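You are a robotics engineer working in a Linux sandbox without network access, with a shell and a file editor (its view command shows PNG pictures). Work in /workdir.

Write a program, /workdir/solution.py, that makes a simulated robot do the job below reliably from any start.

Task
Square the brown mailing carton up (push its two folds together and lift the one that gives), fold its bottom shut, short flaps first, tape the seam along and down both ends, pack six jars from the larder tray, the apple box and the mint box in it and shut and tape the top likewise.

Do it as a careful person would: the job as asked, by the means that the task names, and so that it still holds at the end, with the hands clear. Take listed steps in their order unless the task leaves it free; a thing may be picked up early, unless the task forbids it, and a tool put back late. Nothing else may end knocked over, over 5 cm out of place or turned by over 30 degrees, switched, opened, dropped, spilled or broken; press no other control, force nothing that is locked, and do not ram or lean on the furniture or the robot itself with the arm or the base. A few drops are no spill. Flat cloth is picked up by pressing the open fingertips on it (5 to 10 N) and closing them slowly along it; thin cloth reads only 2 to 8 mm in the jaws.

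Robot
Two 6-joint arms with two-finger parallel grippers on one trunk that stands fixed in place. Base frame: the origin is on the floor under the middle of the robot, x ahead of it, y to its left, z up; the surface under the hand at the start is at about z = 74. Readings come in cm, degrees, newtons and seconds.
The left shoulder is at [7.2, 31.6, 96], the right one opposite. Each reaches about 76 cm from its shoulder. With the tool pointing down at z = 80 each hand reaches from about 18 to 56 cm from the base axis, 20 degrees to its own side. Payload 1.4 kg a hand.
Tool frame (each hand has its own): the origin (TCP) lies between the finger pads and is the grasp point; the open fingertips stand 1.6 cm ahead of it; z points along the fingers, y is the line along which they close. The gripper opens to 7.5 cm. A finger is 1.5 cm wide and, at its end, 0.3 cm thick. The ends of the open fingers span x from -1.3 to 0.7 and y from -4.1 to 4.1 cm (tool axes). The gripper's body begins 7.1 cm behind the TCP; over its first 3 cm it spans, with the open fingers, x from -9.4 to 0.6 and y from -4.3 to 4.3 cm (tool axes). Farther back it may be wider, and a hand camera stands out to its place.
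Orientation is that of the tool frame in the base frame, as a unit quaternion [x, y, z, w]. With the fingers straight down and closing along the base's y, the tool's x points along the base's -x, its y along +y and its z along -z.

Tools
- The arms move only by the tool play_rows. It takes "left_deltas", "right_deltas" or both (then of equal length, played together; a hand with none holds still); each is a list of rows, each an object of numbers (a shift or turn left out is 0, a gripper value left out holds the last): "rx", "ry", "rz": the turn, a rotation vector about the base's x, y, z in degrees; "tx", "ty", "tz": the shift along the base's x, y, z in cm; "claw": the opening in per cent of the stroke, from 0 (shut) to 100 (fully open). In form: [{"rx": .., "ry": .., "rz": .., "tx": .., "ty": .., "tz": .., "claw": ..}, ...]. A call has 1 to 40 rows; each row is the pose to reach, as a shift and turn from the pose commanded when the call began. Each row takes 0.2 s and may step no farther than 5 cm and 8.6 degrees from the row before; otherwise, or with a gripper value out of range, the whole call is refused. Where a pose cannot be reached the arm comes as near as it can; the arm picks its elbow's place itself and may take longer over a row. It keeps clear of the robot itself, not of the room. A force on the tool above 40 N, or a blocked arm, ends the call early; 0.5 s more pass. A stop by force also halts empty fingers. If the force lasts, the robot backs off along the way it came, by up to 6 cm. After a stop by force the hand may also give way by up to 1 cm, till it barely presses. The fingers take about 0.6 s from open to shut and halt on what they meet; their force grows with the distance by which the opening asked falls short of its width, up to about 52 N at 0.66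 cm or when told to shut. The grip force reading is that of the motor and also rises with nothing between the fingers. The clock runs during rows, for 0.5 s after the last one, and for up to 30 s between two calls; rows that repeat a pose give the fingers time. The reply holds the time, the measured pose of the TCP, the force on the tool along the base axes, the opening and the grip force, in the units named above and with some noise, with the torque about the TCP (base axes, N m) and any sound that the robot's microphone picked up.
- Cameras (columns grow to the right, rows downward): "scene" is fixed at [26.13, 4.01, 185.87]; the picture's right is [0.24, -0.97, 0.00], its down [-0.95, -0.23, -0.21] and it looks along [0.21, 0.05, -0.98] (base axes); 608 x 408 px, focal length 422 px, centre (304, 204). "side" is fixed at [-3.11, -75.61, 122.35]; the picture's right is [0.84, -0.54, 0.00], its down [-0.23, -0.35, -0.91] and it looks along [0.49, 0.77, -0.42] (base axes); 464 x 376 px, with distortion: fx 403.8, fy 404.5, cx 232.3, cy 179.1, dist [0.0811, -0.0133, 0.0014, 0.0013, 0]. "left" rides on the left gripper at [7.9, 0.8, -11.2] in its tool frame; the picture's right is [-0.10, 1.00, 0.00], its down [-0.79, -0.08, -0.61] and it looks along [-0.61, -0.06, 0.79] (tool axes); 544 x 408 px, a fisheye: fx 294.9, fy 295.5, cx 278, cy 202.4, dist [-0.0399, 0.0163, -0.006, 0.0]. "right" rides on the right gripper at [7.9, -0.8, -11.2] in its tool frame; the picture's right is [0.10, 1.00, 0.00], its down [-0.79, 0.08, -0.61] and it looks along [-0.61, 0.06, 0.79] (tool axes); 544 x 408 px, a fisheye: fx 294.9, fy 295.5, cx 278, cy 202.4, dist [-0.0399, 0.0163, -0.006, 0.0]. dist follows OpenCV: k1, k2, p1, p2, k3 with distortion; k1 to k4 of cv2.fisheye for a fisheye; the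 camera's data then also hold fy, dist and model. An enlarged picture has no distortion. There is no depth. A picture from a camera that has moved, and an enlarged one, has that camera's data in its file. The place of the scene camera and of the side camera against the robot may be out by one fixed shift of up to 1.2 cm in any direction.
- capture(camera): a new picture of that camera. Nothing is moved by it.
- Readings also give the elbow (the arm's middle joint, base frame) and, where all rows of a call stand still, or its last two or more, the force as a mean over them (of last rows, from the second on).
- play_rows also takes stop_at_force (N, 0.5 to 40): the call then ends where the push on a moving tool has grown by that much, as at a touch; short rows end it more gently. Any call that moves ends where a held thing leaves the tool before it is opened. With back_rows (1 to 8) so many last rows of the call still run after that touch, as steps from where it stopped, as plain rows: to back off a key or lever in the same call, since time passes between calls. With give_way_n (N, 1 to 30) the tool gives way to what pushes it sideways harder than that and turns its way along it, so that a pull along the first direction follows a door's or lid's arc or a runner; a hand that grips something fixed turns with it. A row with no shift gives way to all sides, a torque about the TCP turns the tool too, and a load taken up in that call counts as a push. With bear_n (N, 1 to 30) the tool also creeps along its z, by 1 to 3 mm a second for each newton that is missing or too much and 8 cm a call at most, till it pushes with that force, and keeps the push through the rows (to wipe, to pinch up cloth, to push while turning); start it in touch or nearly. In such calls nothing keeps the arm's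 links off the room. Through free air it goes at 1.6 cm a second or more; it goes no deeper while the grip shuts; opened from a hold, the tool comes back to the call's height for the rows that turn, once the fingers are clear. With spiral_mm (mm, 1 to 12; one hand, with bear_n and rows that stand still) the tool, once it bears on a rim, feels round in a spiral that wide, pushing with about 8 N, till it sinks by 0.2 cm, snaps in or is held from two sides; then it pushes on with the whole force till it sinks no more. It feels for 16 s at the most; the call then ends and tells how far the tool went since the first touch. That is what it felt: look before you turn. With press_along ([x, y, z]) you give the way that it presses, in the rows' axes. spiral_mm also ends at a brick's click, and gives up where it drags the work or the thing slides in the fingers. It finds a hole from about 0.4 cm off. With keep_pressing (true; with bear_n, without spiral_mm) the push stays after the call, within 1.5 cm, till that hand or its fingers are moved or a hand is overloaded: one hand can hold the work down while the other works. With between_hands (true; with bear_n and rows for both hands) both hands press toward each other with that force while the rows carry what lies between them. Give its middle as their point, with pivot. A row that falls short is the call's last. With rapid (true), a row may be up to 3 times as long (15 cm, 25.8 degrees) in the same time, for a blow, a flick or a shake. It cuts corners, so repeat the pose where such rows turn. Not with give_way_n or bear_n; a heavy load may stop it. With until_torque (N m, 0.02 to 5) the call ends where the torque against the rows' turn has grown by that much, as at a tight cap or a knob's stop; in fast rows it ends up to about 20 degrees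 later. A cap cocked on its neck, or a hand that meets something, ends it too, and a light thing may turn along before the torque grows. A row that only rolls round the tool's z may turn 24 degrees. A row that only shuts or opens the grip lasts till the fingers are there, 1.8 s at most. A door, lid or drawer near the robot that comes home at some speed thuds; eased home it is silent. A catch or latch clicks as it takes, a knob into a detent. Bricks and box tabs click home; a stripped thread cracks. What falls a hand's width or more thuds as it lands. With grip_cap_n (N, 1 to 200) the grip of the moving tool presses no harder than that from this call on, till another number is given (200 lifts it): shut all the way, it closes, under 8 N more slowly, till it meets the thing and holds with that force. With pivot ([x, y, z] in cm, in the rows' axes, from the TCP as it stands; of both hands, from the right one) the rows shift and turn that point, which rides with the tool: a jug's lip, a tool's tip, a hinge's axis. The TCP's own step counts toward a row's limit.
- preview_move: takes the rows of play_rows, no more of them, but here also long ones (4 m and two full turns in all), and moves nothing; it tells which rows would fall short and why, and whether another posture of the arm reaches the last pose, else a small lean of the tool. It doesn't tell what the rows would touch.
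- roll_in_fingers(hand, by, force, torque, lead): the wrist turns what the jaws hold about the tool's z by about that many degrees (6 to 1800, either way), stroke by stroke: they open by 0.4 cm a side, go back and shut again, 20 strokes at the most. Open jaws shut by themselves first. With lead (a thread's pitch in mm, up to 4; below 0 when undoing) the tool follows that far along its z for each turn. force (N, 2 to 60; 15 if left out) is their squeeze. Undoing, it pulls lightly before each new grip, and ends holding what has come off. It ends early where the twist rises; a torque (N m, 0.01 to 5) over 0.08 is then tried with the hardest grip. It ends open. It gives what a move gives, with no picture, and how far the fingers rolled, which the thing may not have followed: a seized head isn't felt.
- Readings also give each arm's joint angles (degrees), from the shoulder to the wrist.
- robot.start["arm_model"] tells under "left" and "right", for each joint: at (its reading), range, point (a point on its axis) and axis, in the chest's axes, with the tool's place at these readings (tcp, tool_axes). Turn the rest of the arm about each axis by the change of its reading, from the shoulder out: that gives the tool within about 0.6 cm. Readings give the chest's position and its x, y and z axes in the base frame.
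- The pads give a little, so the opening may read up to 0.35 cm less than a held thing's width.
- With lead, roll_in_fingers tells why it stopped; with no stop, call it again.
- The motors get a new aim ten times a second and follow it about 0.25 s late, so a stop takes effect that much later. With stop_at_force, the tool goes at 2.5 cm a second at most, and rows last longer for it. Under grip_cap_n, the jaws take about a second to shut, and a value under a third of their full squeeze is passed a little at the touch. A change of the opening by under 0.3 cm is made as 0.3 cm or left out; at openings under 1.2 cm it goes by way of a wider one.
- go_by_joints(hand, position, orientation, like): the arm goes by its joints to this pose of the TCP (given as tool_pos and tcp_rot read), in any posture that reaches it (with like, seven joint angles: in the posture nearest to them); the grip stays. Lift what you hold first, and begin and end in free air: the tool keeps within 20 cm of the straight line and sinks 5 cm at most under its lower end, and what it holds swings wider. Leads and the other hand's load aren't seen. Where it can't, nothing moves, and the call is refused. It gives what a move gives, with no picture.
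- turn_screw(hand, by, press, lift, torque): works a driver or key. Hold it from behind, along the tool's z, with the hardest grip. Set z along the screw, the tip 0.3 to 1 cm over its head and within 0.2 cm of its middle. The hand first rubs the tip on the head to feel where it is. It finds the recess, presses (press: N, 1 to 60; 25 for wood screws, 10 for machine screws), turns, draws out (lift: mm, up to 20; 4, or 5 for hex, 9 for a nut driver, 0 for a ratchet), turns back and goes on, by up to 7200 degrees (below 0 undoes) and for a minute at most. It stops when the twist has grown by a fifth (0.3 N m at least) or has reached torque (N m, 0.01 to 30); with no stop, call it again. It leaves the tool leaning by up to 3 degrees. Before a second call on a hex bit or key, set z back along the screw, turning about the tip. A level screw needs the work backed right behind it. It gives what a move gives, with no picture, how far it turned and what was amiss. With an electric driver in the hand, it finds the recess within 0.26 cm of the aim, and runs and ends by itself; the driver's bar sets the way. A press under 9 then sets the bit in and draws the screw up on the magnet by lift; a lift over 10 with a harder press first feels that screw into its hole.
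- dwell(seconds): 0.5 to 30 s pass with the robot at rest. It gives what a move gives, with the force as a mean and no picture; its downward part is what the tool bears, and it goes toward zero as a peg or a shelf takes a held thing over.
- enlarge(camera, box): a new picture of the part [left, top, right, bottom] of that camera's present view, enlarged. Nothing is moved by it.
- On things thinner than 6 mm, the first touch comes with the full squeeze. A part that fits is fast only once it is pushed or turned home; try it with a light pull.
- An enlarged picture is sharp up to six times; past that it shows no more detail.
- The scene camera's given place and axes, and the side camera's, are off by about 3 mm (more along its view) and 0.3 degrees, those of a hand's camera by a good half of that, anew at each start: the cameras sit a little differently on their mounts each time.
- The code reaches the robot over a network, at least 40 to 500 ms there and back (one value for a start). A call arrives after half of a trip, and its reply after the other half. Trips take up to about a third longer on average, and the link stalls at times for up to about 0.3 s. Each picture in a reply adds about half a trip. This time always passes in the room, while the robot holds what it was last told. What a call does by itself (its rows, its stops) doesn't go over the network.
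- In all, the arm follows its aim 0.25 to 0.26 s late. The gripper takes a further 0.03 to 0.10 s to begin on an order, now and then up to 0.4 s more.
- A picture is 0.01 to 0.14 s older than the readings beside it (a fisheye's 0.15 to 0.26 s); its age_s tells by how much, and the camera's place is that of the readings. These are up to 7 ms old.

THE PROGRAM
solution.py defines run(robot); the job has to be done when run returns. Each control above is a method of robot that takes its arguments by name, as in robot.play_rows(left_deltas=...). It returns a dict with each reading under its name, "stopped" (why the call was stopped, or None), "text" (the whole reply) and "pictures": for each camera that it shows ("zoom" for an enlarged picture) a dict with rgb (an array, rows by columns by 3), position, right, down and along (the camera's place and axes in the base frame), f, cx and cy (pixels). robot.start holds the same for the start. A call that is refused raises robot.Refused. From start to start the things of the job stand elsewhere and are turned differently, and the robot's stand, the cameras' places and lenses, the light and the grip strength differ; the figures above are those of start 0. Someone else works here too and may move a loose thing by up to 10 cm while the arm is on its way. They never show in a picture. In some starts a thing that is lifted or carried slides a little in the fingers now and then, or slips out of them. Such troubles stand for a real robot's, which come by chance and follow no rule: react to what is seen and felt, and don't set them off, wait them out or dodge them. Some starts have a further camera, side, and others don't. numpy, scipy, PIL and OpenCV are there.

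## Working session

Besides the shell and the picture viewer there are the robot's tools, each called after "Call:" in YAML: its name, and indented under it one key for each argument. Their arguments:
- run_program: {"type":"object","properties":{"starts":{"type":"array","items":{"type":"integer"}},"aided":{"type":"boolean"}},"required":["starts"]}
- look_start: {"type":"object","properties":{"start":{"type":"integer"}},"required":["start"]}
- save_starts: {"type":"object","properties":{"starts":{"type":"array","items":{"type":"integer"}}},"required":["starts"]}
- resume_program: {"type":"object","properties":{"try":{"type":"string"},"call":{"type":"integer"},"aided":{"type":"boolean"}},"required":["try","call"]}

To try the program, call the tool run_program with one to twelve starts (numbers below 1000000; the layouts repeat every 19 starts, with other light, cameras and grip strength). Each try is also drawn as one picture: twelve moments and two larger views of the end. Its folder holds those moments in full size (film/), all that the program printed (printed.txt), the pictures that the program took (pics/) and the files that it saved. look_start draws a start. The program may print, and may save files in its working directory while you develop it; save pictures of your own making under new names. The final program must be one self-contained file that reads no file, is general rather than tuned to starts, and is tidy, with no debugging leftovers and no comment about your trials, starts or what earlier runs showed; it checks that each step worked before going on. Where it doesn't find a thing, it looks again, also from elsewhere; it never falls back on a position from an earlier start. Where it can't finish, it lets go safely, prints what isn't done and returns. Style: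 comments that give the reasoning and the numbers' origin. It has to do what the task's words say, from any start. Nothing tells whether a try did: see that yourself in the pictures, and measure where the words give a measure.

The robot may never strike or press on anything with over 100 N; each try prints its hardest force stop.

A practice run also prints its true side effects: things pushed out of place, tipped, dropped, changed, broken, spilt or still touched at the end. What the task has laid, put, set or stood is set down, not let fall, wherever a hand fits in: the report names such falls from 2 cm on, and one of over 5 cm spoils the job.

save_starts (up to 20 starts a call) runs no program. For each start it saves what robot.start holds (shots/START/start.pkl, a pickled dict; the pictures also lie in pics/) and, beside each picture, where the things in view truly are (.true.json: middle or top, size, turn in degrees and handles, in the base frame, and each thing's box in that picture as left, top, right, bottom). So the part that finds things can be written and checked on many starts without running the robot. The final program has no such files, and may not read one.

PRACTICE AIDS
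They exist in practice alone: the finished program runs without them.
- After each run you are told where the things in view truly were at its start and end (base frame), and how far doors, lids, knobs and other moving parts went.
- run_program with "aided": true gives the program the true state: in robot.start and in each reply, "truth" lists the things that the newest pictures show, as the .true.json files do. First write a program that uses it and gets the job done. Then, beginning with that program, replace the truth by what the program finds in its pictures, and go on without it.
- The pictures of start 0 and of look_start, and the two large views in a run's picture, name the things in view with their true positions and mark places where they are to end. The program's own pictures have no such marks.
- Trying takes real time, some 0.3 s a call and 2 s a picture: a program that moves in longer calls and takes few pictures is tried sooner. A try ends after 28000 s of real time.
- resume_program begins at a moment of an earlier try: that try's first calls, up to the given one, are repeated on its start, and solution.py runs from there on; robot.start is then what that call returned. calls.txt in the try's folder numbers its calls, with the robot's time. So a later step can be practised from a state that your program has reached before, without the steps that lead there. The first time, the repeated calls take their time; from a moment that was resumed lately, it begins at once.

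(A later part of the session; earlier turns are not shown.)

View /workdir/start0/pics/000_scene.png

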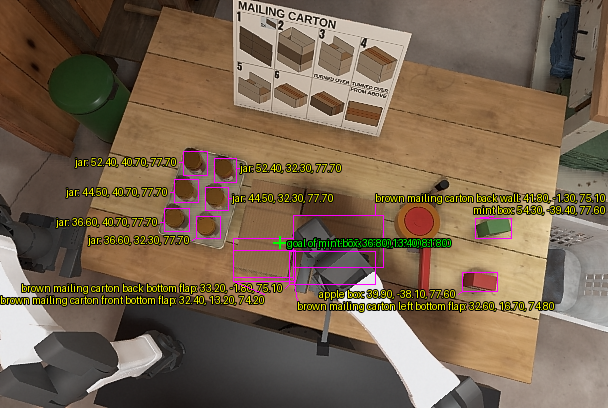

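```bash
cd /workdir && python3 - <<'E'
import json
T=json.load(open('shots/2/pics/000_scene.true.json'))['things']
for t in T: print({k:v for k,v in t.items() if k!='box'})
E
cat pack_search.py; tail -40 runs/053_start2/printed.txt | cut -c1-220; ls runs/053_start2
```

```text
{'name': 'brown mailing carton', 'centre': [42.4, 0.3, 74.2], 'size': [22.0, 9.6, 0.4], 'yaw': -110.0, 'tilt': 0, 'foot_top_z': [74.0, 74.3]}
{'name': 'jar', 'centre': [57.4, 30.7, 77.7], 'size': [5.0, 5.0, 6.6], 'yaw': -90.0, 'tilt': 0, 'foot_top_z': [74.4, 81.0]}
{'name': 'brown mailing carton inside', 'top': [38.4, 1.7, 81.8], 'size': [20.8, 13.8], 'yaw': -110.0}
{'name': 'jar', 'centre': [57.4, 22.3, 77.7], 'size': [5.0, 5.0, 6.6], 'yaw': -81.0, 'tilt': 0, 'foot_top_z': [74.4, 81.0]}
{'name': 'jar', 'centre': [49.5, 30.7, 77.7], 'size': [5.0, 5.0, 6.6], 'yaw': -81.0, 'tilt': 0, 'foot_top_z': [74.4, 81.0]}
{'name': 'jar', 'centre': [49.5, 22.3, 77.7], 'size': [5.0, 5.0, 6.6], 'yaw': -99.0, 'tilt': 0, 'foot_top_z': [74.4, 81.0]}
{'name': 'jar', 'centre': [41.6, 30.7, 77.7], 'size': [5.0, 5.0, 6.6], 'yaw': -99.0, 'tilt': 0, 'foot_top_z': [74.4, 81.0]}
{'name': 'jar', 'centre': [41.6, 22.3, 77.7], 'size': [5.0, 5.0, 6.6], 'yaw': -90.0, 'tilt': 0, 'foot_top_z': [74.4, 81.0]}
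{'name': 'apple box', 'centre': [43.8, -51.8, 77.6], 'size': [5.6, 3.4, 7.2], 'yaw': -102.0, 'tilt': 0, 'foot_top_z': [74.0, 81.2]}
{'name': 'mint box', 'centre': [56.1, -49.3, 77.6], 'size': [5.6, 3.4, 7.2], 'yaw': -58.0, 'tilt': 0, 'foot_top_z': [74.0, 81.2]}
{'name': 'brown mailing carton back bottom flap', 'centre': [29.1, -10.8, 75.1], 'handles': [[25.0, -13.1, 75.1]], 'moves': 'turns', 'axis': [-0.35, -0.94, 0.0], 'pivot': [32.6, -12.1, 75.1], 'now': 0.0, 'shut_open': [90.0, 0.0]}
{'name': 'brown mailing carton back wall', 'centre': [37.1, -13.8, 75.1], 'moves': 'turns', 'axis': [-0.94, 0.35, 0.0], 'pivot': [33.3, -24.1, 74.9], 'now': 178.0, 'shut_open': [90.0, 0.0]}
{'name': 'brown mailing carton right bottom flap', 'centre': [28.2, -14.2, 74.4], 'handles': [[26.2, -10.9, 74.4]], 'moves': 'turns', 'axis': [0.35, 0.94, -0.03], 'pivot': [31.8, -15.5, 74.4], 'now': -0.0, 'shut_open': [90.0, 0.0]}
{'name': 'brown mailing carton right wall', 'centre': [35.9, -17.1, 74.4], 'moves': 'turns', 'axis': [-0.94, 0.35, 0.0], 'pivot': [38.5, -10.0, 74.3], 'now': 2.0, 'shut_open': [90.0, 0.0]}
{'name': 'brown mailing carton back top flap', 'centre': [45.2, -16.8, 75.1], 'handles': [[48.0, -17.8, 75.1]], 'moves': 'turns', 'axis': [0.35, 0.94, 0.0], 'pivot': [41.7, -15.5, 75.1], 'now': 0.0, 'shut_open': [90.0, 0.0]}
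{'name': 'brown mailing carton right top flap', 'centre': [43.6, -19.9, 74.4], 'handles': [[46.4, -21.0, 74.4]], 'moves': 'turns', 'axis': [-0.35, -0.94, 0.03], 'pivot': [40.1, -18.6, 74.4], 'now': -0.0, 'shut_open': [90.0, 0.0]}
exec(open('off.py').read())
import sys
HJ=hand_shape(5.3); HX=hand_shape(3.7)
def boxd(P,c,half,yaw=0):
    Q=P[:,:3]-c
    if yaw: Q=Q@rot(EZ,yaw)
    d=np.abs(Q)-half
    return np.linalg.norm(np.maximum(d,0),axis=1)+np.minimum(d.max(1),0)-P[:,3]
WALLS=[(vec(0,s*7.7,0),vec(11.3,.2,17.9)) for s in (-1,1)]+[(vec(s*11.2,0,0),vec(.2,7.7,17.6)) for s in (-1,1)]
S=place(39,-2,126)
def pose(k,v):
    x,y,yaw,lean=v
    z=(7.6-1.8) if k<6 else (8.2-1.8)
    return tip_at(vec(x,y,z+1.1),down(yaw,-lean),vec(-.3,0,.5))
def hand(k,v): return placed(pose(k,v),HJ if k<6 else HX)
def foot(k,v):
    if k<6: return np.array([[v[0],v[1],5,2.5]])
    Q=rot(EZ,v[2]); return np.array([[*(vec(v[0],v[1],5)+Q@vec(a,b,0)),0] for a in (-2.8,-1.4,0,1.4,2.8) for b in (-1.7,1.7)]+[[*(vec(v[0],v[1],5)+Q@vec(a,0,0)),0] for a in (-2.8,2.8)])
def itemd(P,k,v):
    if k>=6: return boxd(P,vec(v[0],v[1],0),vec(2.8,1.7,8.2),v[2])
    d=np.column_stack([np.hypot(P[:,0]-v[0],P[:,1]-v[1])-2.5,P[:,2]-7.6])
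    return np.linalg.norm(np.maximum(d,0),axis=1)+np.minimum(d.max(1),0)-P[:,3]
def cons(X):
    V=X.reshape(8,4)*[1,1,10,10]; o=[]
    for k,v in enumerate(V):
        H=hand(k,v); F=foot(k,v)
        o+=[(boxd(H,*w).min()-.25)*4+.8 for w in WALLS]
        o+=[(h-np.max(s*F[:,i]+F[:,3])-.3)*4+.8 for s in (-1,1) for i,h in ((0,11),(1,7.5))]
        o+=[(solve_arm('left' if k<6 else 'right',(S@pose(k,v)).shifted(u*EZ))[1]-m)/10+.8 for u,m in ((0,8),(7.6,4))]
        for j in range(k): o+=[itemd(H,j,V[j]).min()+.3,itemd(F,j,V[j]).min()-.0]
    return np.array(o)
if __name__=='__main__':
  rng=np.random.default_rng(int(sys.argv[1])); t0=time.time(); res=[]
  while time.time()-t0<500:
    J=[(7.8,-2.9),(7.8,2.9),(2,-2.9),(2,2.9),(-3.5,-2.9),(-3.5,2.9)]; B=[(-8.5,-3.5),(-8.5,3.5)]
    mode=rng.integers(3)
    if mode==1: J=[(7.8,-2.9),(7.8,2.9),(2,-4.5),(-3.5,-4.5),(2,2),(-3.5,2)]
    if mode==2: J=[(8,-4),(8,3),(3,-4.5),(3,3),(-2.5,-4.5),(-2.5,3)]
    if rng.random()<.5: J=[(8,2),(7.3,-4.3),(2.1,-3.7),(3.2,4.8),(-2,2.5),(-3.8,-4.8)]
    if rng.random()<.5: J=[(8.2,-1.8),(7.9,4.4),(2.7,1.8),(3,-4.7),(-2.2,-1.8),(-2.3,4.7)]
    if rng.random()<.3: B=[(-8,-4.5),(-8,1)]
    J=np.array(J)+rng.normal(0,.4,(6,2)); 
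    if rng.random()<.6: J=J[np.argsort(-J[:,0]+rng.normal(0,2,6))]
    if rng.random()<.5: J[:,1]*=-1
    V=[[*p,np.clip(heading(-p*[.6,1])%360+rng.normal(0,30),90,285)/10,.3] for p in J]+[[*p,rng.choice([360,360,340,380,270])/10,1] for p in np.array(B)[rng.permutation(2)]]
    bounds=[(-9,9),(-6,6),(7,30),(-1.5,2.5)]*6+[(-10,10),(-6,6),(17,41),(-1.5,2.5)]*2+[(None,None)]
    x0=np.r_[np.ravel(V),-1]; x0=np.array([np.clip(a,b[0],b[1]) if b[0] is not None else a for a,b in zip(x0,bounds)])
    r=optimize.minimize(lambda x:-x[-1],x0,jac=lambda x:np.r_[np.zeros(32),-1],bounds=bounds,constraints=dict(type='ineq',fun=lambda x:cons(x[:-1])-x[-1]),method='SLSQP',options=dict(maxiter=60,eps=.02))
    res.append((cons(r.x[:-1]).min(),r.x[:-1].reshape(8,4)*[1,1,10,10]))
  res.sort(key=lambda r:-r[0]); print(len(res),[round(r[0],2) for r in res[:8]])
  for c,V in res[:3]: print(round(c,2),[tuple(float(round(a,1)) for a in v) for v in V])
CHECKPOINT i call 166 time 365.5
167 near spin 0 [13.1  1.1  8. ] [-12.7   2.1   8.6] [0. 1. 2.] [2. 2. 0.]
169 pinched spin 0 [11.5  1.   8.1] [-11.5   2.2   8.4] [ 9. -1. -1.] [-11.  -0.   0.]
170 lifted spin 2 [11.8  0.9 12.8] [-11.4   2.2  13.2] [10. -1. -3.] [-9. -0. -1.]
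171 t 0.25 spin 155 [11.7  0.5 13.1] [-11.7   2.1  13.3] [ 6. -1. -2.] [-10.   0.  -0.]
172 t 0.50 spin 155 [11.6  0.3 13.1] [-11.7   2.3  13. ] [ 9. -1.  1.] [-7.  2.  1.]
173 t 0.75 spin 155 [11.4  0.3 13.1] [-11.6   2.4  13.1] [ 9. -1.  3.] [-9.  1. -0.]
174 t 1.00 spin 153 [11.5  0.9 13. ] [-11.7   2.1  13.2] [10. -0.  2.] [-6.  1.  1.]
[176] T : C [45.7, -5.9, 85.4] yaw -54 tilt 117; frontT=-1; leftB=90; leftT=0; leftW=89; rightB=90; rightT=-0; rightW=89
177 down spin -179 [11.5  0.9  7.6] [-11.6   2.    8.3] [10. -0.  2.] [-9.  1.  1.]
179 off spin -178 [14.2  1.   8.3] [-14.4   2.    8.7] [-2. -0. -3.] [4. 2. 1.]
[181] T : C [45.2, -6.2, 79.0] yaw -54 tilt 88; frontT=-1; leftB=90; leftT=0; leftW=89; rightB=90; rightT=-0; rightW=89
CHECKPOINT j call 182 time 393.4
calls.txt
ck_i.pkl
ck_j.pkl
film
film.png
pics
printed.txt
s00__scene.png
s01__side.png
s02__scene.png
s03__side.png
solution.py
states.pkl
```

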